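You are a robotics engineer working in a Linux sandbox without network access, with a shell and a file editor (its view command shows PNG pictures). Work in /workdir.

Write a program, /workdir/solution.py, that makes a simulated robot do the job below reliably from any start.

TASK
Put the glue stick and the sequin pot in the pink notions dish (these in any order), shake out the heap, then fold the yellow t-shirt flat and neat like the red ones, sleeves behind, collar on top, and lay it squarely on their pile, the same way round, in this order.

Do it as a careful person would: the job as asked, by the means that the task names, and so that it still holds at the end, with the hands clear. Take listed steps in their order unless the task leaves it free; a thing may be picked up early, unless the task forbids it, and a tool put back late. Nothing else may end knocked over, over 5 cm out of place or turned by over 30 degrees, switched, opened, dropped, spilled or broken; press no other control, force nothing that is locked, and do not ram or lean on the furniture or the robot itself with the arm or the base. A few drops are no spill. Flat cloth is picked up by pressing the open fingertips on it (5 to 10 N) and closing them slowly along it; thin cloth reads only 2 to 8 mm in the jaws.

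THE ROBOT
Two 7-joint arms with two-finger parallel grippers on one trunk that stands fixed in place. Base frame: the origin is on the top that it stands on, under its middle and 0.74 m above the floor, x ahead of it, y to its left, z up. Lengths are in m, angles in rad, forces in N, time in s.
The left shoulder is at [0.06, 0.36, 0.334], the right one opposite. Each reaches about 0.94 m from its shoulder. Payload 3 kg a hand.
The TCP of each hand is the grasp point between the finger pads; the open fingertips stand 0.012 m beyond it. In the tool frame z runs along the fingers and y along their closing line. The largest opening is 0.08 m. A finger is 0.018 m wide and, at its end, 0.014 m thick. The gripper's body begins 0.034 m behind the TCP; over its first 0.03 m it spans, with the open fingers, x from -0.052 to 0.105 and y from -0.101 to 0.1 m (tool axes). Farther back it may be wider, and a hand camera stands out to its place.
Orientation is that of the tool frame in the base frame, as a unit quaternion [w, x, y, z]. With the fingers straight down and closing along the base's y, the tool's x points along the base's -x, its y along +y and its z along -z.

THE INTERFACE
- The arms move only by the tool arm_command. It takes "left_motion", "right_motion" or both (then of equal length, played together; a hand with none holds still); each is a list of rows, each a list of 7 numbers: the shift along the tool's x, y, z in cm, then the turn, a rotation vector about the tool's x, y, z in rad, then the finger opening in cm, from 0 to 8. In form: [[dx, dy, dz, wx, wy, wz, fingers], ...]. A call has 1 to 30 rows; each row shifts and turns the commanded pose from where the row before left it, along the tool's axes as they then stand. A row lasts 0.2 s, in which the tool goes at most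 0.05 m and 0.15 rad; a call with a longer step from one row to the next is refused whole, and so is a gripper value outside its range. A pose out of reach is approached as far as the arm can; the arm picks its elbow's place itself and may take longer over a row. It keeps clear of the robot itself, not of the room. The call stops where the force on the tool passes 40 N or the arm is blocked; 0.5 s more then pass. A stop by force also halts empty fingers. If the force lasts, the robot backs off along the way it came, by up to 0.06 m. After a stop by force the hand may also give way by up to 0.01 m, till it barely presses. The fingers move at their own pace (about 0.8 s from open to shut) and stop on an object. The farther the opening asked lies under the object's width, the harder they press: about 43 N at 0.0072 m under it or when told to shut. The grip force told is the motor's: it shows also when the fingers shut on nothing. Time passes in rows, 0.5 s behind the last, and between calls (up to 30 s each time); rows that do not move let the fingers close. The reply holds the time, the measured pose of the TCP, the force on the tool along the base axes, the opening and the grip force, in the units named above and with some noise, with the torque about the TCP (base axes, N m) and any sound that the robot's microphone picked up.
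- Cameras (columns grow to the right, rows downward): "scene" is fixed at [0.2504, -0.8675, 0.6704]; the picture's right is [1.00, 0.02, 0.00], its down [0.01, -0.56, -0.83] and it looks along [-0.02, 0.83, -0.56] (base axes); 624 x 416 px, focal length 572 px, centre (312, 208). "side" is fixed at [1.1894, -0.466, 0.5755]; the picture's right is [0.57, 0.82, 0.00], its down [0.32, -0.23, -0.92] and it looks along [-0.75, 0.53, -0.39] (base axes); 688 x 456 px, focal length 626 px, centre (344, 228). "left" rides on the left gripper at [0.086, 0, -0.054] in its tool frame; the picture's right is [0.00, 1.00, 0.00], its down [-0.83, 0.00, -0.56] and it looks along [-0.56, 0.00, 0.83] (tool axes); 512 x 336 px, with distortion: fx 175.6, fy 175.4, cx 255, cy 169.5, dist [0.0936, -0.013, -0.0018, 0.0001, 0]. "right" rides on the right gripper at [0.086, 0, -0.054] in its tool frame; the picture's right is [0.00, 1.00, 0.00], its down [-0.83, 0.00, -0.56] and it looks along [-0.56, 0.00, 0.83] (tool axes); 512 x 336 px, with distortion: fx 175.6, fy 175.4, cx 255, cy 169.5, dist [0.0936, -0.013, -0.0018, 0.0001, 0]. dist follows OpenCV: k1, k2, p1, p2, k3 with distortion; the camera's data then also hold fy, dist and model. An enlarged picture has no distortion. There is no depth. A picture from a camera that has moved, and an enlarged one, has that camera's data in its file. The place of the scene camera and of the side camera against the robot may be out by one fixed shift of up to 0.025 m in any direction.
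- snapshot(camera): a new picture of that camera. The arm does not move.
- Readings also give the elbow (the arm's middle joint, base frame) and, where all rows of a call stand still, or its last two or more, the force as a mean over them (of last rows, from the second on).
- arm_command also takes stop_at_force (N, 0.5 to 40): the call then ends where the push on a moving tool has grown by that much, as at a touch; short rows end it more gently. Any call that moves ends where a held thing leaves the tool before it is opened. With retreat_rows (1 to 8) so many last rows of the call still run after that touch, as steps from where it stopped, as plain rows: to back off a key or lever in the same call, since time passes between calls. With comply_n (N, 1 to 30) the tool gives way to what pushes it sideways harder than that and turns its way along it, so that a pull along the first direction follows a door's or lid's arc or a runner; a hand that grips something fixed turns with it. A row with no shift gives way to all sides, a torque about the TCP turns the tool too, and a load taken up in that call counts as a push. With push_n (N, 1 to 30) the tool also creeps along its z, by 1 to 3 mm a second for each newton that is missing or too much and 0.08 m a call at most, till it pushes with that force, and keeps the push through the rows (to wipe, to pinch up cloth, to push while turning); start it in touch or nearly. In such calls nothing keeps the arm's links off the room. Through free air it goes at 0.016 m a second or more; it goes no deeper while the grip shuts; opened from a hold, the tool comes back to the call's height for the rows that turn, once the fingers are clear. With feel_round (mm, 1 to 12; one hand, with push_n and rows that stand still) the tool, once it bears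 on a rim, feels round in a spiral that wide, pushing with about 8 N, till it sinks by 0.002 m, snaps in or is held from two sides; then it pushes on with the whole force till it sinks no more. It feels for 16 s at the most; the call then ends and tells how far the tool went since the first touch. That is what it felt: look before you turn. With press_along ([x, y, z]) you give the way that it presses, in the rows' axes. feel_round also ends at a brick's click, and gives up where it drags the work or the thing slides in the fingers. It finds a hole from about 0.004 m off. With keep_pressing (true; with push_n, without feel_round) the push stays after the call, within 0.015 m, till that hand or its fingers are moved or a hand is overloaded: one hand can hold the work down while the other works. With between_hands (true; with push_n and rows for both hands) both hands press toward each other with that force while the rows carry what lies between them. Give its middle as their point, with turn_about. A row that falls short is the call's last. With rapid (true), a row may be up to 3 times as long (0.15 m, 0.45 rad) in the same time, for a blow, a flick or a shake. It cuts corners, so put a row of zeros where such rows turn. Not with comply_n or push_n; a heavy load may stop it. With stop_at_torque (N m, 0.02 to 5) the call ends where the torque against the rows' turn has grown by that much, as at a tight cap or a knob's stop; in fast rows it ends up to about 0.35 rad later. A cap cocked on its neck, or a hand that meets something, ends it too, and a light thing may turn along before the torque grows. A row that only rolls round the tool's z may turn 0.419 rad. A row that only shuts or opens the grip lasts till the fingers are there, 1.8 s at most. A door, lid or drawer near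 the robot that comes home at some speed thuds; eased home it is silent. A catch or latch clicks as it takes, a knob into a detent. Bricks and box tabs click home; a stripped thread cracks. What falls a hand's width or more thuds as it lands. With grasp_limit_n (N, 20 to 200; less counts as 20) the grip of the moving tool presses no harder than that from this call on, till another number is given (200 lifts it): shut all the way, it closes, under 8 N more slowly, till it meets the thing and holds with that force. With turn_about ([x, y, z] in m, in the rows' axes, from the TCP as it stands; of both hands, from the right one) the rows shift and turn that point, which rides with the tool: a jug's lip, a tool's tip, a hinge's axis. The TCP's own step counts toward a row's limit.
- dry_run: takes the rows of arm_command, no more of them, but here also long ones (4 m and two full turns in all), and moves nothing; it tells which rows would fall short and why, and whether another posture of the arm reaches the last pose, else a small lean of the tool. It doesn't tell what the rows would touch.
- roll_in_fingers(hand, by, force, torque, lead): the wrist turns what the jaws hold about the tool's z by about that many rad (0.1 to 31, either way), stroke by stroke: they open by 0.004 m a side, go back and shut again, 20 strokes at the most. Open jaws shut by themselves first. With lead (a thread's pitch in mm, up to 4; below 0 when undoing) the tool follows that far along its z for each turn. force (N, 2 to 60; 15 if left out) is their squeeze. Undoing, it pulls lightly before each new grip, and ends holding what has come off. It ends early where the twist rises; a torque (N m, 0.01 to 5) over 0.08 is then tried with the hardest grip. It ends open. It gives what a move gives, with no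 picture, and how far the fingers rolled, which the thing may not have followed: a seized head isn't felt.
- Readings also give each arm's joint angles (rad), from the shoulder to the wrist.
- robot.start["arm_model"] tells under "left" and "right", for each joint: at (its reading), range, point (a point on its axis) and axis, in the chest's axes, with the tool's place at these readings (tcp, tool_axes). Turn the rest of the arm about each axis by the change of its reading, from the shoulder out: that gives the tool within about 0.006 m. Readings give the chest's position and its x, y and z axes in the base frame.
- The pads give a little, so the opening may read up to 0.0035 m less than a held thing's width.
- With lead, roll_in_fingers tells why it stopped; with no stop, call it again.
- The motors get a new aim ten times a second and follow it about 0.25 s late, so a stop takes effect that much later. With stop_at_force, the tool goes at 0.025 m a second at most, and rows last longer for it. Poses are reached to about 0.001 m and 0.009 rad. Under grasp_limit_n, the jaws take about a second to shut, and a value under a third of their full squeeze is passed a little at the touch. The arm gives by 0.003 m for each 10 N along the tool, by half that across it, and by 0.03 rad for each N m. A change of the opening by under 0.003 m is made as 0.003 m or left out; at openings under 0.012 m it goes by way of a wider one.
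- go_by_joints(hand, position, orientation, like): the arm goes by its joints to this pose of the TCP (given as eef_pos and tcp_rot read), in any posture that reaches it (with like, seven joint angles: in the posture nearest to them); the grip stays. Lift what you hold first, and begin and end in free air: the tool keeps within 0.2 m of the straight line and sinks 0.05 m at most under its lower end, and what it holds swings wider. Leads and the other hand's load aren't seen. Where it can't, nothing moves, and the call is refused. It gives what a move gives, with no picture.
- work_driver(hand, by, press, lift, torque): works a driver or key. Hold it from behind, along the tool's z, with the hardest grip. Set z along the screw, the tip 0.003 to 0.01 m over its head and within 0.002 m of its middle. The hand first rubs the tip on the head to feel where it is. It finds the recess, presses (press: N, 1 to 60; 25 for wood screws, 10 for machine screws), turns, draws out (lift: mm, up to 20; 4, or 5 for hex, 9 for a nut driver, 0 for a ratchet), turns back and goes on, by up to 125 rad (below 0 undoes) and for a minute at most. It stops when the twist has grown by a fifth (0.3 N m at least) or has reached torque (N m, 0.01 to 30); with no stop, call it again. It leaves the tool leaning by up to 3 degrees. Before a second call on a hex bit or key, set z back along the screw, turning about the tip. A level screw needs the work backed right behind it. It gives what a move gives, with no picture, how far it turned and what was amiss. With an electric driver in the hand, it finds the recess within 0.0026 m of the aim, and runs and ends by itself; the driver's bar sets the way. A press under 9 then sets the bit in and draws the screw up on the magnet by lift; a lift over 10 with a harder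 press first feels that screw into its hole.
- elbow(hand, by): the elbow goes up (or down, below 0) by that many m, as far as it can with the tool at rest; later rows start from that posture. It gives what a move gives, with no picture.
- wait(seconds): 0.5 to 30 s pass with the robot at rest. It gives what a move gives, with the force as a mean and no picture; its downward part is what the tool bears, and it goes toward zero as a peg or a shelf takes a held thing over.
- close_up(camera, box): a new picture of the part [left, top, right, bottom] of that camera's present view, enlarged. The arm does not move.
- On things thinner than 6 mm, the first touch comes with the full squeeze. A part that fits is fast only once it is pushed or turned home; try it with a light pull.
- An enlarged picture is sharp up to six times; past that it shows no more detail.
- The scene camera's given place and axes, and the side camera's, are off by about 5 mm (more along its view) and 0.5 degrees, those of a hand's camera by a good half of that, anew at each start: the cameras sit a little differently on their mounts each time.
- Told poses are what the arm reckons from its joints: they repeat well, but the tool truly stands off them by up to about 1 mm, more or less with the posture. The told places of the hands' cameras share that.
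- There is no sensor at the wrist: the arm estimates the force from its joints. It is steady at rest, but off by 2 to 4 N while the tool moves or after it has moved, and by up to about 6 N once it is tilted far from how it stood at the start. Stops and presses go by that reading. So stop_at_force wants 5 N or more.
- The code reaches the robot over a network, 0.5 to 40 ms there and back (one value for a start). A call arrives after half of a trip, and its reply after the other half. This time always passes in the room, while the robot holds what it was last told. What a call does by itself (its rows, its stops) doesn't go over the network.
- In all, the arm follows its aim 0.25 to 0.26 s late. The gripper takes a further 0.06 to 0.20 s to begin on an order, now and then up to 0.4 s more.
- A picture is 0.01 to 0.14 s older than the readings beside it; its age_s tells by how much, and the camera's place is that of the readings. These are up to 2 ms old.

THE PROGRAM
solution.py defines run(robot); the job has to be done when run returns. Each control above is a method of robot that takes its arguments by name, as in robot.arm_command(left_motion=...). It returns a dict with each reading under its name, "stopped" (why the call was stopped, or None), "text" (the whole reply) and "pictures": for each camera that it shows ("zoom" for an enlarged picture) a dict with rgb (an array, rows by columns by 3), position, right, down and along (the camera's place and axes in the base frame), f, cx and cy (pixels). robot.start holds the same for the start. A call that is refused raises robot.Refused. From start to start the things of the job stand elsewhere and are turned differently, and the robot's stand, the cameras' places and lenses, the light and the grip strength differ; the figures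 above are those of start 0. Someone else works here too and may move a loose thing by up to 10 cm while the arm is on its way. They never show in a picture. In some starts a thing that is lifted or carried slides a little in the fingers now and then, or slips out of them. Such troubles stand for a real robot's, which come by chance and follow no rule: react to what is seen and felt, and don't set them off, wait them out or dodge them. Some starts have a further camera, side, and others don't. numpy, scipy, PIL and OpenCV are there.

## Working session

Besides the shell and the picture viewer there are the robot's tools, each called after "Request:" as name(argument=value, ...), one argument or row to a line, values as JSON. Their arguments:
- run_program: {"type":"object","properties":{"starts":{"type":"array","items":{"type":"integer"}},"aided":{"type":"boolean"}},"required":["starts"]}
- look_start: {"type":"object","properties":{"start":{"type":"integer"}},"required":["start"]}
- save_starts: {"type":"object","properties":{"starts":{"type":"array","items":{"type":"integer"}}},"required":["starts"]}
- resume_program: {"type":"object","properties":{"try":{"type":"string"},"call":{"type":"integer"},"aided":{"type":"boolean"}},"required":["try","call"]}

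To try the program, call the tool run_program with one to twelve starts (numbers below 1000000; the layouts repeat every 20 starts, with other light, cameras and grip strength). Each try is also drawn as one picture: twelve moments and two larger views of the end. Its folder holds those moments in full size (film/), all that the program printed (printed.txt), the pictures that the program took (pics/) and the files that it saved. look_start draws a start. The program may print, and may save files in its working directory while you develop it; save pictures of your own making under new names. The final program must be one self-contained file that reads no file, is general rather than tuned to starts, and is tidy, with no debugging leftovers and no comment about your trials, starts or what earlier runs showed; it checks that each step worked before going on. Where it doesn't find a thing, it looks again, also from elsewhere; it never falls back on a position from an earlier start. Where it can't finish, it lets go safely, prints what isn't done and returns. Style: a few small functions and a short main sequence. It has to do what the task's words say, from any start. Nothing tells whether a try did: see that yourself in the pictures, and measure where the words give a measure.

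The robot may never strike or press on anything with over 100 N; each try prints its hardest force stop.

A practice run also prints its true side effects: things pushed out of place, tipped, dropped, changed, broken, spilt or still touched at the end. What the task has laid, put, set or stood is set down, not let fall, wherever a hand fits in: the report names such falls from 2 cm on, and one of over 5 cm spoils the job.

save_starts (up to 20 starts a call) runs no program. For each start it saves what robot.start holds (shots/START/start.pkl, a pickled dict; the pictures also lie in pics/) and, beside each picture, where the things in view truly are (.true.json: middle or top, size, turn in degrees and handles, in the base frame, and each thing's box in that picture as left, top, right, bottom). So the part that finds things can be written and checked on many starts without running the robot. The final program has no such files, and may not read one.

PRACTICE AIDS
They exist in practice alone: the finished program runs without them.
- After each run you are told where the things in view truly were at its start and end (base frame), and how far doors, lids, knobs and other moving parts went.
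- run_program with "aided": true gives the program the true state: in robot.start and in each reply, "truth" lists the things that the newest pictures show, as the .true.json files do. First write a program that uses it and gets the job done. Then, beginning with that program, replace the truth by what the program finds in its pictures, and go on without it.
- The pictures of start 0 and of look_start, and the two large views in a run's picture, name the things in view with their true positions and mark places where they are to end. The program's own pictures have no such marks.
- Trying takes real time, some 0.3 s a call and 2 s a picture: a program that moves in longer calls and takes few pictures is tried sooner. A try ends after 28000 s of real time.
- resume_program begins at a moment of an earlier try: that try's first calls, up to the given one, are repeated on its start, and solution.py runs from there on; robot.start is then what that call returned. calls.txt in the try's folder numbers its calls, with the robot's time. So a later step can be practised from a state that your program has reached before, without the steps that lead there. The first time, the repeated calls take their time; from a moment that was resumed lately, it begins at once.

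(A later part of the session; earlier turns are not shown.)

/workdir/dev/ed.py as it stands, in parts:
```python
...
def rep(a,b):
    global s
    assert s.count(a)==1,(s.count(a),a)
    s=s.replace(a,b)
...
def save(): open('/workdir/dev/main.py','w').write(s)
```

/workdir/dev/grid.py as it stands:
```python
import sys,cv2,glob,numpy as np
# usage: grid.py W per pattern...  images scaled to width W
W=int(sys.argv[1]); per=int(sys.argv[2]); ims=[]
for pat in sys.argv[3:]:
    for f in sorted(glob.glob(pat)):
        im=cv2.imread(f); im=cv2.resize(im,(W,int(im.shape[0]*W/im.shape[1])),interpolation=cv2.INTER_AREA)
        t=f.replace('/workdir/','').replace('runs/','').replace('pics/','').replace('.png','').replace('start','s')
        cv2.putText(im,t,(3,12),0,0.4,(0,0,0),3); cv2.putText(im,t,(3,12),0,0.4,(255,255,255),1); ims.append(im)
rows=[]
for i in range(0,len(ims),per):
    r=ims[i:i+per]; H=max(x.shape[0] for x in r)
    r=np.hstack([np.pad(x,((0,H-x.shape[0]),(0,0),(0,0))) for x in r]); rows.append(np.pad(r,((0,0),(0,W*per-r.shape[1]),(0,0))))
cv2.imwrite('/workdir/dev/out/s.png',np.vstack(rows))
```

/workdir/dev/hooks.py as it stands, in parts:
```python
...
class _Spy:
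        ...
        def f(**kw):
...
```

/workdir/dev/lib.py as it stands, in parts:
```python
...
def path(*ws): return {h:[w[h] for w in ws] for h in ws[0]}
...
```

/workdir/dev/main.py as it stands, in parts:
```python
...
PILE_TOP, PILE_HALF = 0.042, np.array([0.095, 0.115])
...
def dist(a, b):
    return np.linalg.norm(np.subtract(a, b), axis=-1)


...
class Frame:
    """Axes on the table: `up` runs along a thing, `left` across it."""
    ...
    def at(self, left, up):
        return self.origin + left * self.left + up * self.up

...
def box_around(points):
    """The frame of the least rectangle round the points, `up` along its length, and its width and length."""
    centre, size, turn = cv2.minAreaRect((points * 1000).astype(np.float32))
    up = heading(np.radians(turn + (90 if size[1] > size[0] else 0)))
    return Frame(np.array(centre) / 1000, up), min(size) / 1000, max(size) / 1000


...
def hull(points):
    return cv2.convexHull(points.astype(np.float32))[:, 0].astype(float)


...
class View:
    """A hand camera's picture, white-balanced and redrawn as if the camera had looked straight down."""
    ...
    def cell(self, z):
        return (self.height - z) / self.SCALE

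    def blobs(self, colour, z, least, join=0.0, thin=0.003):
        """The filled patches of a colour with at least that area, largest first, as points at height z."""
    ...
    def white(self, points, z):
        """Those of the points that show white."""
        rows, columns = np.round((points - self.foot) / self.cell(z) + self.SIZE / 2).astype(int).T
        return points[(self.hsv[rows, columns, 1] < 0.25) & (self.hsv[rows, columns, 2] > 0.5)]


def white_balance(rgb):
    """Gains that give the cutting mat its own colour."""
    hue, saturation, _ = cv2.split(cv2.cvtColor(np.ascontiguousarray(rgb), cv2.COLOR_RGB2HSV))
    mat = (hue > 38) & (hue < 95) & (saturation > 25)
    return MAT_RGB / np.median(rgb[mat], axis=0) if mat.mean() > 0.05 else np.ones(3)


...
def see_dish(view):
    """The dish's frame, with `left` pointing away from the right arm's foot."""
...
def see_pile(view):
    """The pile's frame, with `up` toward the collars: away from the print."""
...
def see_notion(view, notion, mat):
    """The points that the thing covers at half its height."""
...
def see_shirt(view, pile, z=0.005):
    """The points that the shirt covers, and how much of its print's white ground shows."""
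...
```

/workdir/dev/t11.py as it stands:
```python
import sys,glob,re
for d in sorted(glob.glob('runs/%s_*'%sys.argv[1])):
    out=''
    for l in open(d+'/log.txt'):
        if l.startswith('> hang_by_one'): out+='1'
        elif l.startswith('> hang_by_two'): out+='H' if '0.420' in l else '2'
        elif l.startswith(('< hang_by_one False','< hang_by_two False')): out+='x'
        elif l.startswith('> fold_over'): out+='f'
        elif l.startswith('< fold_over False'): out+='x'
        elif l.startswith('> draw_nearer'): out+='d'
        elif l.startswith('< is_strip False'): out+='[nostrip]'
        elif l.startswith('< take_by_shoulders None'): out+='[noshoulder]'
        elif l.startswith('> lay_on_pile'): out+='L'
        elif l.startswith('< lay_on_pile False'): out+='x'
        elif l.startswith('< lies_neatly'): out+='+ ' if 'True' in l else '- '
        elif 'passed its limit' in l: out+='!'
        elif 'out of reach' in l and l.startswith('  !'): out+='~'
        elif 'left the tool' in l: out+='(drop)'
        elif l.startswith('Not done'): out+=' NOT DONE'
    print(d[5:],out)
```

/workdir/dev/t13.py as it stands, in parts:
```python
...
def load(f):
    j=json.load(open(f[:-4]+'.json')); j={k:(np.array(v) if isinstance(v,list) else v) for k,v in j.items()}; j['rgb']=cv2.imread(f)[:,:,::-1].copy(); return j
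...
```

View /workdir/dev/out/s.png

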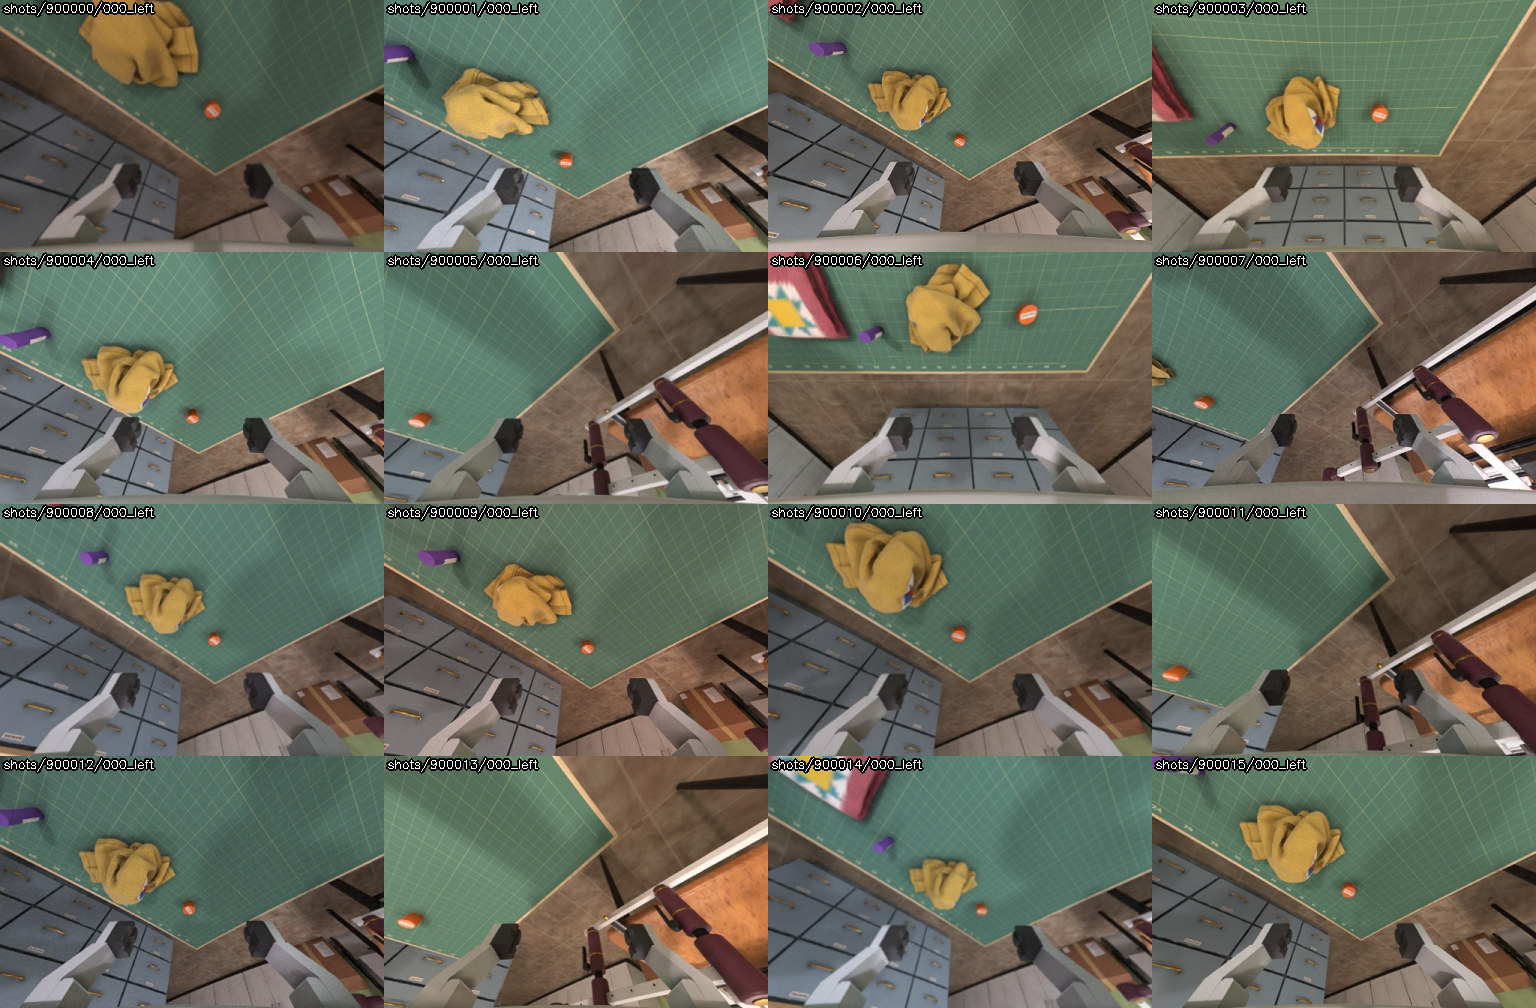

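```bash
cd /workdir && cat dev/ed.py && python3 - <<'E'
import sys; sys.path.insert(0,'dev'); from ed import rep, between, save
rep('''    for points in view.blobs("red", PILE_TOP - 0.006, 0.012, join=0.01):
        pile, width, length = box_around(points)
        stars = [star.mean(0) for star in view.blobs("yellow", PILE_TOP, 0.0004)]
        stars = [star for star in stars if dist(star, pile.origin) < 0.09]
        if 0.17 < width < 0.225 and 0.21 < length < 0.265 and stars:
            return Frame(pile.origin, pile.up * np.sign(pile.up @ (pile.origin - stars[0])))
    return None
''','''    for points in view.blobs("red", PILE_TOP - 0.006, 0.012, join=0.01):
        box, width, length = box_around(points)
        ground = view.white(box.grid(0.075, 0.075), PILE_TOP)
        if 0.165 < width < 0.225 and 0.195 < length < 0.265 and len(ground) * GRID ** 2 > 0.001:
            away = box.origin - ground.mean(0)
            return Frame(box.origin, max((box.up, -box.up, box.left, -box.left), key=lambda axis: axis @ away))
    return None
''')
rep('''        return (points - self.origin) @ self.left, (points - self.origin) @ self.up

''','''        return (points - self.origin) @ self.left, (points - self.origin) @ self.up

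    def grid(self, half_width, half_length):
        return self.at(*np.mgrid[-half_width:half_width:GRID, -half_length:half_length:GRID].reshape(2, -1, 1))

''')
rep('''MAT_RGB = ''','''GRID = 0.002
MAT_RGB = ''')
rep('''    white = view.white(pile.at(*np.mgrid[-0.08:0.08:0.002, -0.11:0.06:0.002].reshape(2, -1, 1)), z)
    if cloth is None or len(white) * 0.002 ** 2 < 0.0045:''','''    ground = view.white(pile.grid(0.08, 0.085) - 0.025 * pile.up, z)
    if cloth is None or len(ground) * GRID ** 2 < 0.0045:''')
rep('''        rows, columns = np.round((points - self.foot) / self.cell(z) + self.SIZE / 2).astype(int).T
''','''        rows, columns = np.clip(np.round((points - self.foot) / self.cell(z) + self.SIZE / 2), 0, self.SIZE - 1).astype(int).T
''')
save()
E
cat > dev/t17.py <<'E'
import sys,glob,numpy as np,pickle
sys.path.insert(0,'dev'); import main as m; from t13 import load
from multiprocessing import Pool
def one(d):
    fs=sorted(glob.glob(d+'/pics/*_left.png'))[1:]; P=[load(f) for f in fs[:26]]+[load(f) for f in fs[-7:]]
    g0=m.white_balance(P[0]['rgb']).mean(); res={}
    for target in (None,0.75,0.65,1.6):
        k=1 if target is None else g0/target
        Q=[dict(p,rgb=np.clip(p['rgb']*k,0,255).astype(np.uint8)) for p in P]; g=m.white_balance(Q[0]['rgb'])
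        V=[m.View(q,g) for q in Q]; mat=m.hull(np.vstack([v.blobs('green',0,0.1,thin=0.012)[0] for v in V[:3]]))
        piles=[m.see_pile(v) for v in V]; pile=next(p for p in piles if p)
        def sh(v):
            c=m.see_shirt(v,pile); return None if c is None else np.r_[c.points.mean(0),len(c.points)*v.cell(.005)**2/10,c.print_area]
        def no(v,n):
            p=m.see_notion(v,n,mat); return None if p is None else m.box_around(p)[0].origin
        fr=lambda f:None if f is None else np.r_[f.origin,f.up*.1]
        res[target]=dict(pile=[fr(p) for p in piles],dish=[fr(m.see_dish(v)) for v in V],pot=[no(v,m.POT) for v in V],glue=[no(v,m.GLUE) for v in V],shirt=[sh(v) for v in V])
    out=d+' %.2f n:'%g0+str({k:sum(x is not None for x in v) for k,v in res[None].items()})
    for t in (0.75,0.65,1.6):
        out+='\n   %.2f '%t
        for k in res[None]:
            a,b=res[None][k],res[t][k]; lost=sum(x is not None and y is None for x,y in zip(a,b)); new=sum(x is None and y is not None for x,y in zip(a,b))
            e=[np.abs(x-y).max() for x,y in zip(a,b) if x is not None and y is not None] or [0]
            out+='%s -%d +%d e%.0f/%.0f | '%(k,lost,new,1000*np.median(e),1000*max(e))
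    return out
if __name__=='__main__':
    with Pool(6) as p:
        for o in p.imap(one,sys.argv[1:]): print(o)
E
nproc; time python3 dev/t17.py runs/031_start{243,220,206,237,244} runs/023_start66
```

```text
s=open('/workdir/dev/main.py').read()
def rep(a,b):
    global s
    assert s.count(a)==1,(s.count(a),a)
    s=s.replace(a,b)
def between(a,b,new):
    global s
    i=s.index(a); j=s.index(b,i) if b else len(s); s=s[:i]+new+s[j:]
def save(): open('/workdir/dev/main.py','w').write(s)
2
Still running in the background as job /tmp/bash_jobs.1000/a59e07e8bba0 (pid 7770).
```

```bash
cat /tmp/bash_jobs.1000/a59e07e8bba0/stdout | tail -30; ps aux --sort=-%cpu | head -8; free -m
```

```text
s=open('/workdir/dev/main.py').read()
def rep(a,b):
    global s
    assert s.count(a)==1,(s.count(a),a)
    s=s.replace(a,b)
def between(a,b,new):
    global s
    i=s.index(a); j=s.index(b,i) if b else len(s); s=s[:i]+new+s[j:]
def save(): open('/workdir/dev/main.py','w').write(s)
2
USER       PID %CPU %MEM    VSZ   RSS TTY      STAT START   TIME COMMAND
root         1  0.3  0.3  65928 13772 ?        S<Ll 08:48   2:04 /process_api --firecracker-init --addr 0.0.0.0:2024 --max-ws-buffer-size 32768 --block-local-connections --log-vsock-port 5002 --control-vsock-port 5001 --listen-vsock-port 2024 --tcp-readiness-only --auth-required
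root        51  0.2  0.0      0     0 ?        S    08:48   1:38 [kswapd0]
               total        used        free      shared  buff/cache   available
Mem:            3984        1725        2350          13          65        2258
Swap:              0           0           0
```

```bash
cd /workdir && kill -- -$(cat /tmp/bash_jobs.1000/a59e07e8bba0/pid); sed -i 's/    with Pool(6) as p:/    if 1:/; s/for o in p.imap(one,sys.argv\[1:\]): print(o)/for o in map(one,sys.argv[1:]): print(o,flush=True)/' dev/t17.py && (timeout 500 python3 dev/t17.py runs/031_start{243,220,206,237} runs/023_start66 > dev/out/t17.txt 2>&1 &) ; python3 dev/t11.py 031; python3 dev/grid.py 316 4 'runs/031_start2[45]?/end1_a.png' 'runs/031_start2[01]?/end1_a.png' 'runs/031_start2[23]?/end1_a.png'
```

```text
031_start200 122HffffL+ 
031_start204 12122HHffffL+ 
031_start206 1212122HffffL~~- 
031_start217 12HffffL+ 
031_start220 122HffffL+ 
031_start224 (drop)12121122HHfffffL+ 
031_start237 ~~~~12HffffL+ 
031_start238 1122Hf~fffL+ 
031_start240 122HHffffL+ 
031_start243  NOT DONE
031_start244 12122HffffL+ 
031_start257 ~~~~122HffffL- 
```

View /workdir/dev/out/s.png

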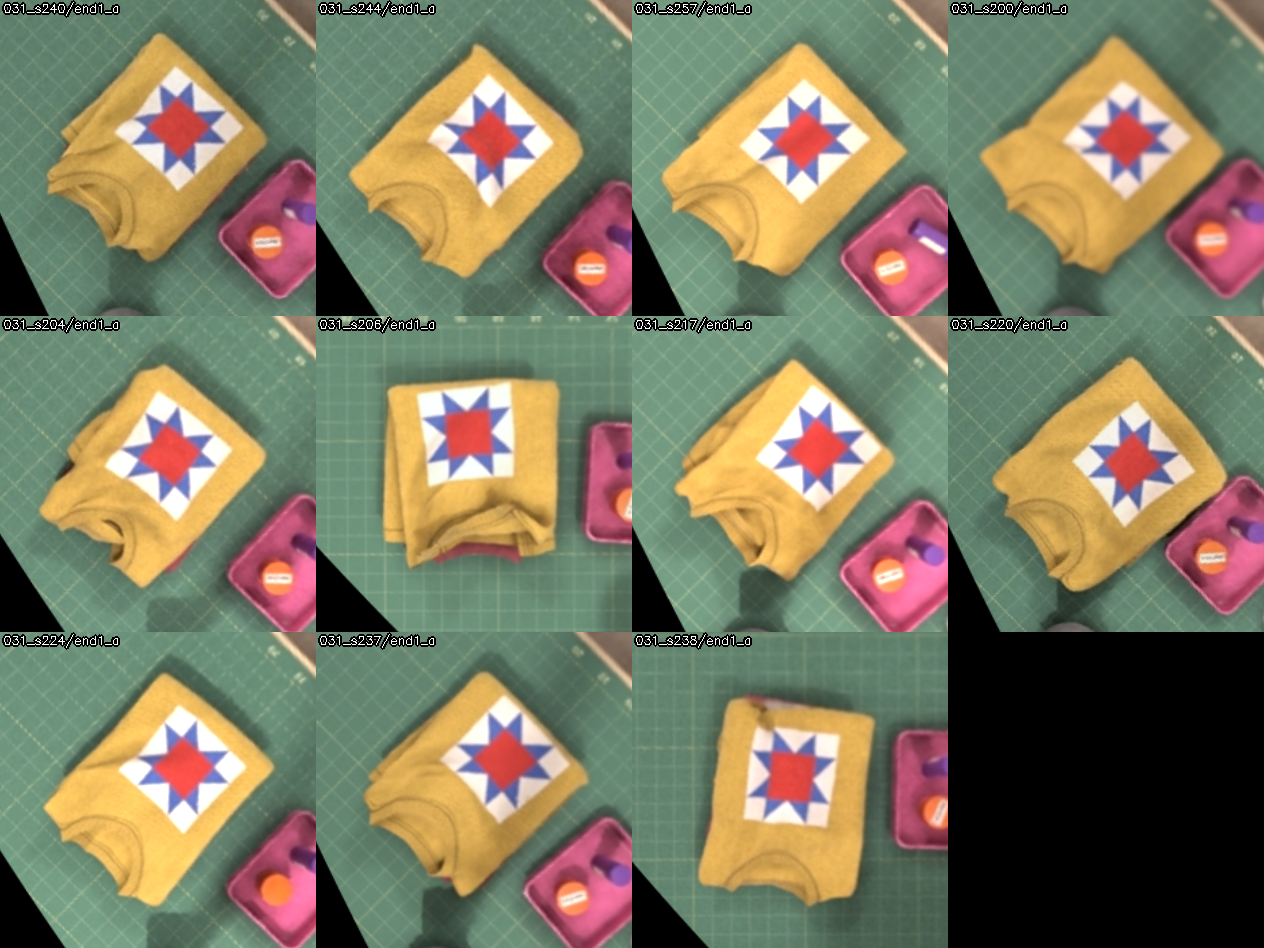

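```bash
cd /workdir && cat dev/t5.py; python3 dev/t5.py 031; cat dev/out/t17.txt
```

```text
# outline of the laid bundle in the pile's frame, from end*.pkl
import sys; sys.path.insert(0,'/workdir/dev')
from main import *
import glob,pickle
f=lambda v:str(np.nan_to_num(np.round(np.array(v)*1000)).astype(int).tolist()).replace(' ','')
for d in sorted(g for r in sys.argv[1:] for g in glob.glob('runs/%s_*/end*.pkl'%r)):
    pic,g,o,u,T,r=pickle.load(open(d,'rb')); pile=Frame(o,u); v=View(pic,g); c=see_shirt(v,pile,0.054); p=c.points
    R,L=edges(pile,p,[-0.09,-0.04,0,0.04,0.08]); t,b=-edges(Frame(pile.origin,pile.left),p,[-0.07,-0.04,0,0.04,0.07])
    y=[t for t in T or [] if t['name'].startswith('yellow')]; e=''
    if y: y=y[0]; e='z %s op %s hem,neck %s'%(y['top_z'],y['lies_open'],f(pile.local(np.array(y['own_corners'][:2]+[y['neck']])[:,:2])[1]))
    ex=[(q.max(),-q.min()) for q in pile.local(p)]
    print(d[5:].replace('start','').replace('/end',':').replace('.pkl',''),int(r),'ext',f(ex),'R',f(R),'L',f(L),'bot',f(b),'top',f(t),'pr %.4f'%c.print_area,e)
031_200:1 1 ext [[99,108],[124,113]] R [-98,-98,-98,-98,-106] L [96,98,97,93,93] bot [-111,-113,-111,-108,-106] top [112,124,114,118,112] pr 0.0061 z 0.08 op 0.32 hem,neck [66,38,121]
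031_204:1 1 ext [[86,104],[127,106]] R [-90,-95,-102,-103,-88] L [85,84,84,83,77] bot [-105,-105,-106,-105,-102] top [127,120,103,115,115] pr 0.0064 z 0.084 op 0.28 hem,neck [68,66,106]
031_206:1 0 ext [[99,108],[109,113]] R [-103,-104,-106,-108,-106] L [99,96,97,96,94] bot [-106,11,6,5,-111] top [109,93,78,81,96] pr 0.0000 z 0.099 op 0.28 hem,neck [95,83,53]
031_217:1 1 ext [[87,107],[116,103]] R [-97,-102,-106,-107,-101] L [77,78,83,87,87] bot [-102,17,12,9,-101] top [108,111,105,111,95] pr 0.0000 z 0.086 op 0.27 hem,neck [87,92,109]
031_220:1 1 ext [[104,94],[130,118]] R [-87,-91,-94,-90,-92] L [103,103,102,97,90] bot [-118,-116,-117,-114,-109] top [106,118,118,130,128] pr 0.0060 z 0.077 op 0.31 hem,neck [47,47,124]
031_224:1 1 ext [[87,95],[123,118]] R [-89,-89,-91,-94,-94] L [87,84,84,86,86] bot [-114,-116,-117,-116,-113] top [108,113,108,123,113] pr 0.0063 z 0.074 op 0.29 hem,neck [57,58,113]
031_237:1 1 ext [[87,102],[114,111]] R [-96,-97,-100,-102,-99] L [83,85,84,84,85] bot [-111,4,4,7,-110] top [109,106,103,104,102] pr 0.0000 z 0.079 op 0.27 hem,neck [79,83,104]
031_238:1 1 ext [[99,96],[129,105]] R [-91,-96,-92,-87,-88] L [82,86,89,96,98] bot [-95,-91,-101,-105,-105] top [128,125,113,127,119] pr 0.0060 z 0.09 op 0.29 hem,neck [62,35,119]
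031_240:1 1 ext [[86,107],[120,112]] R [-107,-102,-101,-102,-82] L [77,79,83,84,84] bot [-110,-111,-110,-112,-109] top [117,110,105,108,96] pr 0.0062 z 0.077 op 0.29 hem,neck [74,62,105]
031_244:1 1 ext [[98,103],[131,108]] R [-85,-90,-96,-98,-101] L [92,96,94,91,87] bot [-108,-106,-105,-101,-101] top [119,117,117,128,119] pr 0.0064 z 0.08 op 0.29 hem,neck [60,69,112]
031_257:1 0 ext [[96,98],[140,108]] R [-92,-96,-97,-98,-96] L [91,91,93,94,96] bot [-108,-108,-108,-106,-103] top [133,131,123,131,116] pr 0.0063 z 0.08 op 0.3 hem,neck [64,61,128]
```

```bash
cd /workdir && python3 dev/grid.py 384 4 'runs/031_start2[45]?/end1_scene.png' 'runs/031_start2[01]?/end1_scene.png' 'runs/031_start2[23]?/end1_scene.png'; grep -A14 "lay_on_pile at" runs/031_start206/log.txt | cut -c1-260; grep -h "pressed l.* r " runs/031_start*/log.txt | tail -40
```

```text
> lay_on_pile at #222 ()
   #223 n30 t434 l [0.299, 0.08, 0.507] g4.4 F[0, -1, -2] q[0.2, -0.8, 0.3, 2.3, 0.5, 1.4, -1.1] r [0.301, -0.057, 0.509] g3.2 F[0, 2, -2] q[0.6, -0.5, 0.2, 2.1, 0.1, 1.5, -0.8]
   #224 n4 t435 l [0.3, 0.08, 0.507] g4.4 F[0, -1, -2] q[0.2, -0.8, 0.3, 2.3, 0.5, 1.4, -1.1] r [0.301, -0.056, 0.509] g3.2 F[0, 2, -2] q[0.6, -0.5, 0.2, 2.1, 0.1, 1.5, -0.8]
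   #225 n24 t443 l [0.331, 0.08, 0.107] g4.4 F[1, -1, 0] q[2.3, -0.5, -1.8, 2.7, -2.0, 0.3, 0.7] r [0.332, -0.057, 0.107] g3.2 F[-1, 0, 0] q[0.6, 0.1, 0.1, 2.7, -1.1, 0.2, 0.2]
   #226 n1 t449 l [0.331, 0.08, 0.107] g40.5 F[0, 0, 0] q[2.3, -0.5, -1.8, 2.7, -2.0, 0.3, 0.7] r [0.333, -0.058, 0.107] g40.3 F[0, 1, -1] q[0.6, 0.1, 0.1, 2.7, -1.1, 0.2, 0.2]
   #227 n2 t450 l [0.311, 0.08, 0.107] g40.5 F[2, 0, -1] q[2.3, -0.5, -1.8, 2.8, -1.9, 0.3, 0.7] r [0.312, -0.058, 0.107] g40.3 F[-1, 0, -1] q[0.6, 0.0, 0.2, 2.8, -0.9, 0.2, 0.1]
   #228 n6 t451 l [0.314, 0.079, 0.142] g40.5 F[0, -1, 0] q[2.0, -0.4, -1.5, 2.8, -1.5, 0.2, 0.3] r [0.315, -0.058, 0.15] g40.3 F[-1, -1, 0] q[0.7, -0.1, 0.2, 2.8, -0.3, 0.4, -0.4]
  ! #228 left hand out of reach, approached as far as the arm can: row 1 (row 1: the arm would meet the robot's body; short by 0.008 m and 0.017 rad)
< lay_on_pile True
   #229 n12 t454 r [0.357, -0.5, 0.42] g80.0 F[-2, 1, -2] q[0.1, -0.8, -0.4, 2.5, -0.3, 1.4, -0.5]
   #230 n8 t455 l [0.315, 0.079, 0.143] g80.0 F[0, 0, -1] q[2.0, -0.4, -1.5, 2.8, -1.5, 0.2, 0.3]
  ! #230 left hand out of reach, approached as far as the arm can: row 1 (row 1: the arm would meet the robot's body; short by 0.017 m and 0.0 rad)
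   #231 n0 t458 l [0.439, -0.037, 0.4] g80.0 F[1, -1, -2] q[0.8, 0.2, 0.0, 1.6, -0.0, 1.6, 0.0]
look 17 at #232 print 0.0000
< lies_neatly False
  pressed l lean 0.00 dz -2.0 F 7 r lean 0.00 dz -2.0 F 5
  pressed l lean 0.00 dz -2.0 F 6 r lean 0.00 dz -2.1 F 4
  pressed l lean 0.00 dz -2.4 F 0 r lean 0.00 dz -2.2 F 5
  pressed l lean 0.00 dz -2.7 F 2 r lean 0.04 dz -2.2 F 2
  pressed l lean 0.45 dz -1.3 F 6 r lean 0.49 dz -0.3 F 4
  pressed l lean 0.00 dz -2.7 F -0 r lean 0.00 dz -2.7 F 1
  pressed l lean 0.00 dz -2.5 F 1 r lean 0.00 dz -2.9 F 2
  pressed l lean 0.45 dz -0.5 F 6 r lean 0.15 dz -1.7 F 5
  pressed l lean 0.00 dz -1.4 F 6 r lean 0.00 dz -2.1 F 1
  pressed l lean 0.00 dz -2.2 F 3 r lean 0.40 dz -1.5 F 0
  pressed l lean 0.00 dz -2.5 F 3 r lean 0.00 dz -2.5 F -0
  pressed l lean 0.35 dz -1.0 F 6 r lean 0.00 dz -1.3 F 5
  pressed l lean 0.00 dz -0.0 F 8 r lean 0.00 dz -2.2 F 4
  pressed l lean 0.00 dz -3.5 F 1 r lean 0.00 dz 0.6 F 5
  pressed l lean 0.00 dz -1.2 F 6 r lean 0.00 dz -2.4 F 5
  pressed l lean 0.00 dz -2.8 F 2 r lean 0.00 dz -1.7 F 5
  pressed l lean 0.00 dz -2.9 F 0 r lean 0.00 dz -2.4 F 2
  pressed l lean 0.00 dz -2.5 F 0 r lean 0.00 dz -2.7 F 3
  pressed l lean 0.35 dz -1.7 F 4 r lean 0.00 dz -0.8 F 5
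  pressed l lean 0.00 dz -2.7 F 3 r lean 0.00 dz -2.2 F 3
  pressed l lean 0.00 dz -2.6 F 2 r lean 0.00 dz -2.3 F 4
  pressed l lean 0.35 dz -1.1 F 6 r lean 0.00 dz -0.8 F 5
  pressed l lean 0.00 dz 1.0 F 7 r lean 0.00 dz -1.3 F 6
  pressed l lean 0.38 dz -1.9 F 4 r lean 0.00 dz -2.3 F 2
  pressed l lean 0.00 dz -2.9 F 4 r lean 0.00 dz -2.3 F 1
  pressed l lean 0.35 dz -1.5 F 9 r lean 0.40 dz -1.3 F 5
  pressed l lean 0.00 dz -1.1 F 6 r lean 0.00 dz -2.3 F 3
  pressed l lean 0.00 dz -1.9 F 5 r lean 0.00 dz -2.1 F 5
  pressed l lean 0.00 dz -2.5 F 2 r lean 0.00 dz -2.4 F 1
  pressed l lean 0.00 dz -2.4 F 2 r lean 0.00 dz -2.3 F 2
  pressed l lean 0.35 dz -1.5 F 4 r lean 0.00 dz 0.5 F 6
  pressed l lean 0.00 dz 2.1 F 8 r lean 0.00 dz -2.6 F 1
  pressed l lean 0.00 dz -2.9 F 0 r lean 0.00 dz -2.2 F 2
  pressed l lean 0.00 dz -2.8 F 5 r lean 0.00 dz -2.8 F 2
  pressed l lean 0.00 dz -2.6 F 5 r lean 0.00 dz -2.5 F 1
  pressed l lean 0.35 dz -1.4 F 4 r lean 0.00 dz -1.5 F 6
  pressed l lean 0.00 dz -0.8 F 7 r lean 0.00 dz -2.2 F 3
  pressed l lean 0.00 dz -2.1 F 5 r lean 0.00 dz -2.6 F 3
  pressed l lean 0.00 dz -2.3 F 6 r lean 0.00 dz -2.6 F 1
  pressed l lean 0.35 dz -0.6 F 5 r lean 0.00 dz -0.7 F 5
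```

View /workdir/dev/out/s.png

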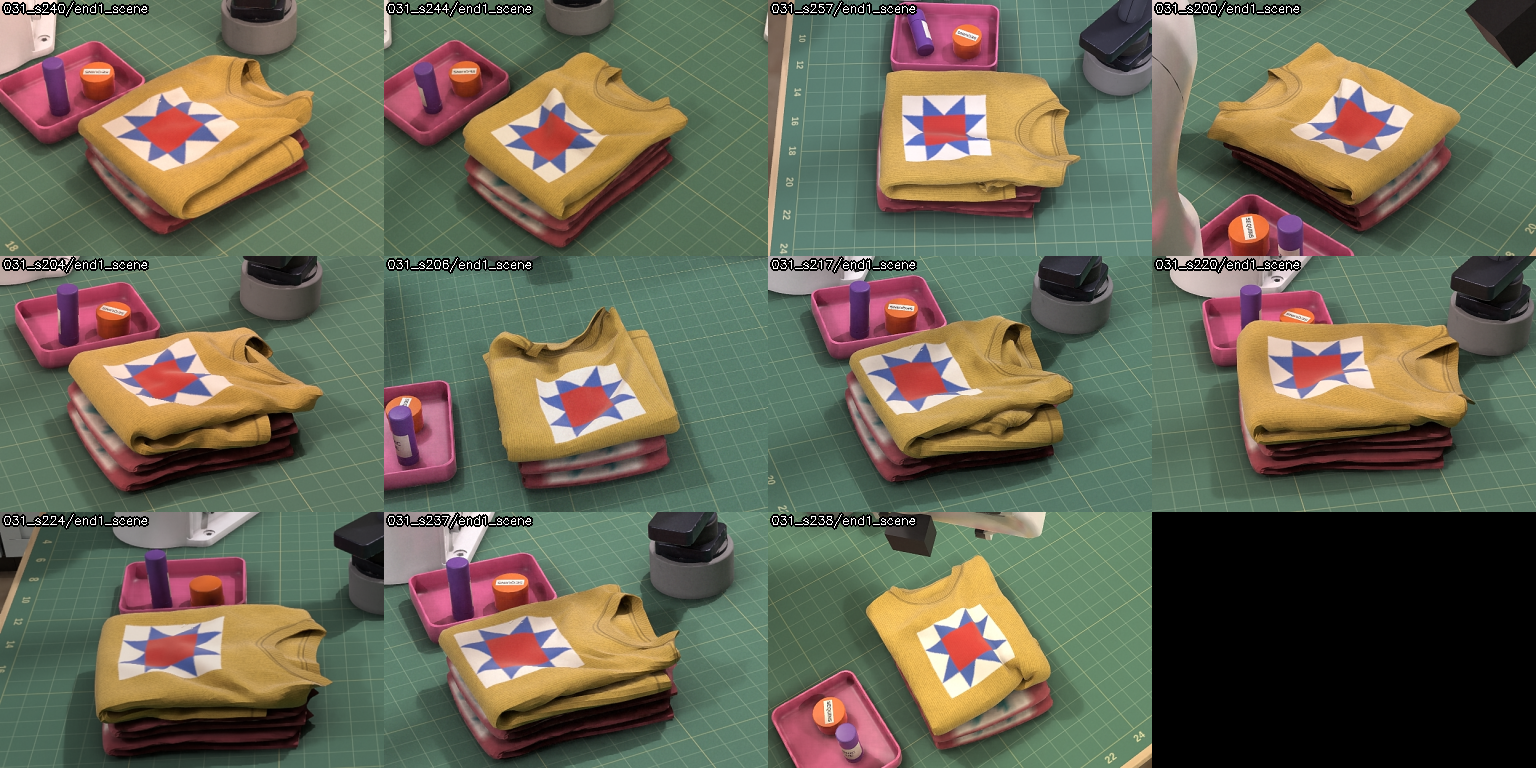

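```bash
cd /workdir && cat dev/out/t17.txt; python3 - <<'E'
import glob,re
L={}
for d in sorted(glob.glob('runs/029_*')+glob.glob('runs/03[01]_*')):
    t=open(d+'/log.txt').read(); s=int(d.split('start')[-1])
    site=re.findall(r'choose_site F\((.*?)\)',t); ff=re.findall(r'find_from_above F\((.*?)\)',t)
    if not site: continue
    i=t.find('> lay_on_pile'); seg=t[i:t.find('< lies_neatly',i)]
    q=[l for l in seg.split('\n') if ' g40' in l or ' g39' in l]
    L.setdefault(s%20,[]).append((s,site[0],ff[-1],ff[0],seg.count('out of reach'),re.findall(r'q(\[.*?\])',q[0]) if q else ''))
for k in sorted(L):
    for r in L[k]: print(k,*r)
E
```

```text
runs/031_start243 0.79 n:{'pile': 22, 'dish': 23, 'pot': 27, 'glue': 24, 'shirt': 25}
   0.75 pile -0 +0 e0/0 | dish -1 +0 e0/1 | pot -4 +0 e1/9 | glue -0 +0 e0/1 | shirt -0 +0 e1/5 | 
   0.65 pile -1 +0 e2/5 | dish -0 +0 e1/3 | pot -12 +0 e2/9 | glue -0 +0 e0/4 | shirt -2 +0 e15/49 | 
   1.60 pile -0 +0 e0/1 | dish -1 +0 e0/1 | pot -0 +0 e0/4 | glue -0 +0 e0/1 | shirt -0 +0 e0/0 | 
runs/031_start220 0.96 n:{'pile': 25, 'dish': 27, 'pot': 28, 'glue': 28, 'shirt': 27}
   0.75 pile -0 +0 e0/7 | dish -0 +0 e1/2 | pot -3 +0 e1/5 | glue -0 +0 e0/5 | shirt -0 +0 e1/9 | 
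   0.65 pile -0 +0 e1/7 | dish -0 +0 e1/2 | pot -21 +0 e2/14 | glue -0 +0 e1/7 | shirt -0 +0 e5/20 | 
   1.60 pile -0 +0 e0/7 | dish -0 +0 e0/2 | pot -0 +0 e0/1 | glue -0 +0 e0/1 | shirt -0 +0 e0/0 | 
runs/031_start206 1.01 n:{'pile': 22, 'dish': 24, 'pot': 26, 'glue': 25, 'shirt': 24}
   0.75 pile -0 +0 e0/2 | dish -0 +3 e0/3 | pot -2 +0 e1/5 | glue -0 +0 e0/1 | shirt -0 +0 e0/39 | 
   0.65 pile -1 +0 e1/6 | dish -1 +5 e1/3 | pot -13 +0 e2/15 | glue -0 +0 e0/4 | shirt -0 +0 e2/55 | 
   1.60 pile -0 +0 e0/2 | dish -0 +0 e0/1 | pot -0 +0 e0/1 | glue -0 +0 e0/4 | shirt -0 +0 e0/0 | 
runs/031_start237 1.04 n:{'pile': 25, 'dish': 28, 'pot': 29, 'glue': 29, 'shirt': 27}
   0.75 pile -0 +0 e0/1 | dish -0 +0 e0/1 | pot -7 +0 e1/5 | glue -0 +0 e0/4 | shirt -0 +0 e0/7 | 
   0.65 pile -0 +0 e0/2 | dish -0 +0 e1/2 | pot -18 +0 e2/4 | glue -0 +0 e0/5 | shirt -0 +0 e4/43 | 
   1.60 pile -0 +0 e0/1 | dish -0 +0 e0/1 | pot -0 +0 e0/3 | glue -0 +0 e1/2 | shirt -0 +0 e0/0 | 
runs/023_start66 0.87 n:{'pile': 22, 'dish': 25, 'pot': 25, 'glue': 25, 'shirt': 24}
   0.75 pile -0 +0 e0/1 | dish -0 +1 e0/1 | pot -2 +0 e2/5 | glue -0 +0 e0/1 | shirt -0 +0 e0/2 | 
   0.65 pile -1 +0 e0/4 | dish -0 +3 e0/4 | pot -16 +0 e3/15 | glue -0 +0 e0/4 | shirt -0 +0 e3/29 | 
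   1.60 pile -0 +0 e0/4 | dish -2 +0 e0/1 | pot -0 +0 e0/2 | glue -0 +0 e0/1 | shirt -0 +0 e0/0 | 
0 120 0.325,0.310,-20 0.251,-0.048,134 0.161,-0.213,-46 0 ['[-0.6, 0.4, 1.5, 3.0, 0.4, -0.2, -2.0]', '[1.2, -0.1, 0.2, 2.8, -0.4, 0.6, 0.9]']
0 180 0.330,0.305,-20 0.249,-0.050,134 0.160,-0.211,-45 0 ['[-0.6, 0.4, 1.5, 3.0, 0.4, -0.2, -2.0]', '[1.2, -0.1, 0.1, 2.9, -0.3, 0.5, 0.8]']
0 200 0.335,0.325,-23 0.253,-0.049,134 0.163,-0.210,-45 0 ['[0.8, 0.0, 0.3, 2.8, 1.7, 0.3, -3.0]', '[1.1, -0.1, 0.2, 2.9, -0.2, 0.5, 0.7]']
0 220 0.335,0.320,-23 0.252,-0.048,133 0.161,-0.210,-46 0 ['[-0.6, 0.4, 1.5, 3.0, 0.3, -0.2, -1.9]', '[1.1, -0.1, 0.2, 2.9, -0.3, 0.5, 0.8]']
0 240 0.325,0.310,-20 0.251,-0.050,134 0.160,-0.212,-46 0 ['[-0.6, 0.4, 1.4, 3.0, 0.3, -0.2, -1.9]', '[1.0, -0.1, 0.3, 2.9, -0.2, 0.5, 0.7]']
1 181 0.385,0.345,-30 0.331,-0.060,129 0.218,-0.210,-47 0 ['[-0.5, 0.4, 1.1, 2.8, -0.2, 0.0, -1.7]', '[0.7, -0.0, 0.4, 2.8, -0.5, 0.5, 0.8]']
2 182 0.390,0.370,-32 0.341,-0.047,130 0.210,-0.187,-51 0 ['[-0.6, 0.4, 1.1, 2.8, -0.4, 0.0, -1.6]', '[1.0, 0.0, 0.1, 2.7, -0.5, 0.6, 0.9]']
3 183 0.300,0.370,-12 0.507,-0.047,177 0.538,-0.246,10 0 ['[0.4, 0.3, 0.3, 2.6, 0.2, -0.2, -1.2]', '[1.1, 0.2, -0.6, 2.6, -0.7, 0.1, -0.3]']
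4 164 0.360,0.355,-28 0.291,0.001,140 0.176,-0.175,-43 1 ['[-0.7, 0.3, 1.3, 3.0, -0.3, -0.2, -1.4]', '[0.7, 0.1, 0.5, 2.7, -0.6, 0.6, 0.9]']
4 184 0.360,0.355,-28 0.295,0.001,141 0.179,-0.176,-43 0 ['[-0.8, 0.3, 1.4, 3.0, -0.4, -0.2, -1.4]', '[1.0, 0.0, 0.2, 2.7, -0.6, 0.6, 0.9]']
4 204 0.360,0.355,-28 0.293,0.001,140 0.177,-0.175,-43 0 ['[-0.8, 0.3, 1.4, 3.0, -0.4, -0.2, -1.4]', '[0.6, 0.1, 0.6, 2.7, -0.6, 0.6, 0.9]']
4 224 0.370,0.360,-30 0.295,0.002,140 0.179,-0.174,-43 0 ['[-0.9, 0.3, 1.4, 3.0, -0.4, -0.1, -1.4]', '[0.5, 0.0, 0.8, 2.7, -0.6, 0.6, 0.9]']
4 244 0.360,0.355,-28 0.289,0.004,140 0.174,-0.172,-43 0 ['[-0.9, 0.3, 1.5, 3.0, -0.3, -0.1, -1.5]', '[0.5, 0.0, 0.8, 2.7, -0.6, 0.6, 0.9]']
5 165 0.375,0.365,-30 0.346,-0.067,129 0.217,-0.211,-47 0 ['[-0.5, 0.5, 1.1, 2.7, -0.5, 0.0, -1.5]', '[0.6, 0.0, 0.5, 2.8, -0.5, 0.6, 0.9]']
6 186 0.225,0.335,0 0.389,0.011,180 0.377,-0.192,-3 0 
6 206 0.225,0.335,0 0.393,0.011,180 0.381,-0.194,-4 2 ['[2.3, -0.5, -1.8, 2.7, -2.0, 0.3, 0.7]', '[0.6, 0.1, 0.1, 2.7, -1.1, 0.2, 0.2]']
7 187 0.370,0.310,-25 0.342,-0.063,147 0.219,-0.209,-43 0 ['[-0.3, 0.4, 1.2, 2.8, 0.5, -0.2, -1.9]', '[0.9, -0.1, 0.0, 2.9, -0.6, 0.4, 0.5]']
8 128 0.360,0.355,-28 0.321,-0.033,135 0.231,-0.229,-52 0 ['[-0.6, 0.4, 1.3, 2.9, -0.1, -0.1, -1.7]', '[0.9, 0.0, 0.3, 2.7, -0.5, 0.6, 0.9]']
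9 189 0.390,0.370,-32 0.325,-0.032,131 0.213,-0.205,-34 0 ['[-0.6, 0.4, 1.3, 2.8, -0.1, -0.0, -1.8]', '[1.1, 0.0, 0.1, 2.7, -0.5, 0.6, 0.9]']
10 190 0.320,0.280,-18 0.309,-0.099,142 0.179,-0.242,-40 0 ['[0.4, 0.2, 0.6, 2.6, 1.7, 0.3, -2.9]', '[0.8, -0.2, 0.3, 2.9, -0.0, 0.6, 0.2]']
11 171 0.375,0.300,-25 0.352,-0.073,149 0.234,-0.232,-45 0 ['[0.0, 0.3, 0.7, 2.8, -0.5, -0.2, -0.9]', '[0.4, -0.1, 0.5, 2.9, -0.7, 0.4, 0.6]']
12 152 0.360,0.355,-28 0.347,-0.057,137 0.209,-0.201,-56 0 ['[-0.4, 0.3, 1.2, 2.7, 0.6, -0.0, -2.2]', '[0.6, -0.0, 0.4, 2.8, -0.6, 0.5, 0.8]']
13 133 0.375,0.365,-30 0.335,-0.030,136 0.209,-0.204,-30 0 ['[-0.7, 0.4, 1.1, 2.8, -0.5, -0.1, -1.4]', '[0.7, 0.0, 0.5, 2.7, -0.6, 0.6, 0.8]']
14 154 0.350,0.335,-25 0.323,-0.048,140 0.219,-0.206,-44 0 ['[-0.5, 0.4, 1.3, 2.8, 0.4, -0.1, -2.0]', '[0.9, -0.1, 0.2, 2.8, -0.6, 0.5, 0.8]']
15 175 0.350,0.340,-25 0.325,-0.049,136 0.215,-0.209,-45 0 ['[-0.5, 0.4, 1.0, 2.8, -0.6, -0.1, -1.2]', '[1.0, -0.0, 0.1, 2.8, -0.6, 0.5, 0.8]']
16 136 0.340,0.325,-23 0.333,-0.076,137 0.212,-0.210,-45 0 ['[0.4, 0.1, 0.5, 2.6, 1.4, 0.2, -2.8]', '[0.6, -0.1, 0.5, 2.9, -0.5, 0.5, 0.7]']
16 196 0.340,0.320,-23 0.333,-0.077,137 0.210,-0.208,-45 0 ['[-0.4, 0.4, 1.2, 2.7, 0.6, -0.1, -2.2]', '[0.7, -0.1, 0.3, 2.9, -0.3, 0.5, 0.5]']
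17 157 0.335,0.320,-23 0.259,-0.050,135 0.135,-0.201,-50 0 ['[-0.6, 0.4, 1.4, 3.0, 0.2, -0.2, -1.8]', '[1.1, -0.1, 0.2, 2.8, -0.4, 0.7, 0.9]']
17 197 0.325,0.310,-20 0.261,-0.051,136 0.138,-0.203,-49 0 ['[0.7, 0.0, 0.4, 2.8, 1.7, 0.3, -3.0]', '[1.2, -0.1, 0.1, 2.9, -0.3, 0.5, 0.7]']
17 217 0.325,0.310,-20 0.263,-0.054,135 0.139,-0.204,-50 0 ['[-0.5, 0.4, 1.4, 2.9, 0.4, -0.2, -1.9]', '[0.7, -0.1, 0.6, 2.9, -0.2, 0.5, 0.7]']
17 237 0.330,0.300,-20 0.259,-0.056,135 0.135,-0.207,-49 0 ['[-0.6, 0.4, 1.4, 2.9, 0.2, -0.2, -1.8]', '[0.6, -0.1, 0.7, 2.9, -0.1, 0.5, 0.6]']
17 257 0.325,0.305,-20 0.256,-0.054,135 0.133,-0.205,-49 0 ['[0.7, 0.0, 0.3, 2.8, 1.7, 0.3, -3.0]', '[0.9, -0.1, 0.4, 2.9, -0.1, 0.5, 0.6]']
18 198 0.220,0.325,-2 0.375,0.003,169 0.377,-0.193,-2 0 ['[0.8, 0.1, 0.2, 2.6, 2.3, 0.0, -3.2]', '[0.9, 0.0, -0.0, 2.8, -1.0, 0.3, 0.4]']
18 238 0.220,0.330,0 0.377,0.003,169 0.378,-0.192,0 0 ['[0.8, 0.1, 0.1, 2.6, 2.4, 0.0, -3.2]', '[0.7, 0.0, 0.1, 2.8, -1.0, 0.3, 0.4]']
19 159 0.340,0.325,-23 0.316,-0.054,137 0.210,-0.205,-45 0 ['[-0.1, 0.2, 1.0, 2.7, 1.4, 0.1, -2.8]', '[0.5, -0.1, 0.6, 2.8, -0.5, 0.5, 0.8]']
```

```bash
cd /workdir && python3 - <<'E'
import sys; sys.path.insert(0,'dev'); from ed import rep, between, save
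rep('''        rgb = (picture["rgb"] * gains / 255).astype(np.float32)
''','''        rgb = (np.where(picture["rgb"] < 252, picture["rgb"], BURNT_OUT) * gains / 255).astype(np.float32)
''')
rep('''MAT_RGB = np.array([98, 130, 109])
''','''MAT_RGB = np.array([98, 130, 109])
BURNT_OUT = 290.0  # what a channel at its ceiling is taken to be
''')
save()
E
timeout 500 python3 dev/t17.py runs/031_start{243,220,237}
```

```text
runs/031_start243 0.79 n:{'pile': 22, 'dish': 23, 'pot': 28, 'glue': 24, 'shirt': 25}
   0.75 pile -0 +0 e0/2 | dish -1 +0 e0/1 | pot -0 +0 e1/5 | glue -0 +0 e0/1 | shirt -0 +0 e0/1 | 
   0.65 pile -0 +0 e1/2 | dish -1 +0 e0/1 | pot -5 +0 e2/10 | glue -0 +0 e0/2 | shirt -1 +0 e12/46 | 
   1.60 pile -0 +0 e0/1 | dish -1 +0 e0/1 | pot -1 +0 e1/8 | glue -0 +0 e0/1 | shirt -0 +0 e0/4 | 
runs/031_start220 0.96 n:{'pile': 25, 'dish': 27, 'pot': 28, 'glue': 28, 'shirt': 27}
   0.75 pile -0 +0 e0/7 | dish -0 +0 e0/2 | pot -0 +0 e1/4 | glue -0 +0 e0/4 | shirt -0 +0 e0/5 | 
   0.65 pile -0 +0 e1/4 | dish -0 +0 e1/2 | pot -4 +0 e1/7 | glue -0 +0 e1/6 | shirt -0 +0 e1/11 | 
   1.60 pile -0 +0 e0/7 | dish -0 +0 e0/2 | pot -0 +0 e0/2 | glue -0 +0 e0/1 | shirt -0 +0 e0/1 | 
runs/031_start237 1.04 n:{'pile': 25, 'dish': 28, 'pot': 29, 'glue': 29, 'shirt': 27}
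   0.75 pile -0 +0 e0/1 | dish -0 +0 e0/1 | pot -1 +0 e1/3 | glue -0 +0 e0/2 | shirt -0 +0 e0/0 | 
   0.65 pile -0 +0 e1/3 | dish -0 +0 e0/2 | pot -10 +0 e1/5 | glue -0 +0 e0/4 | shirt -0 +0 e0/42 | 
   1.60 pile -0 +0 e0/1 | dish -0 +0 e0/1 | pot -0 +0 e0/3 | glue -0 +0 e1/2 | shirt -0 +0 e0/0 | 
```

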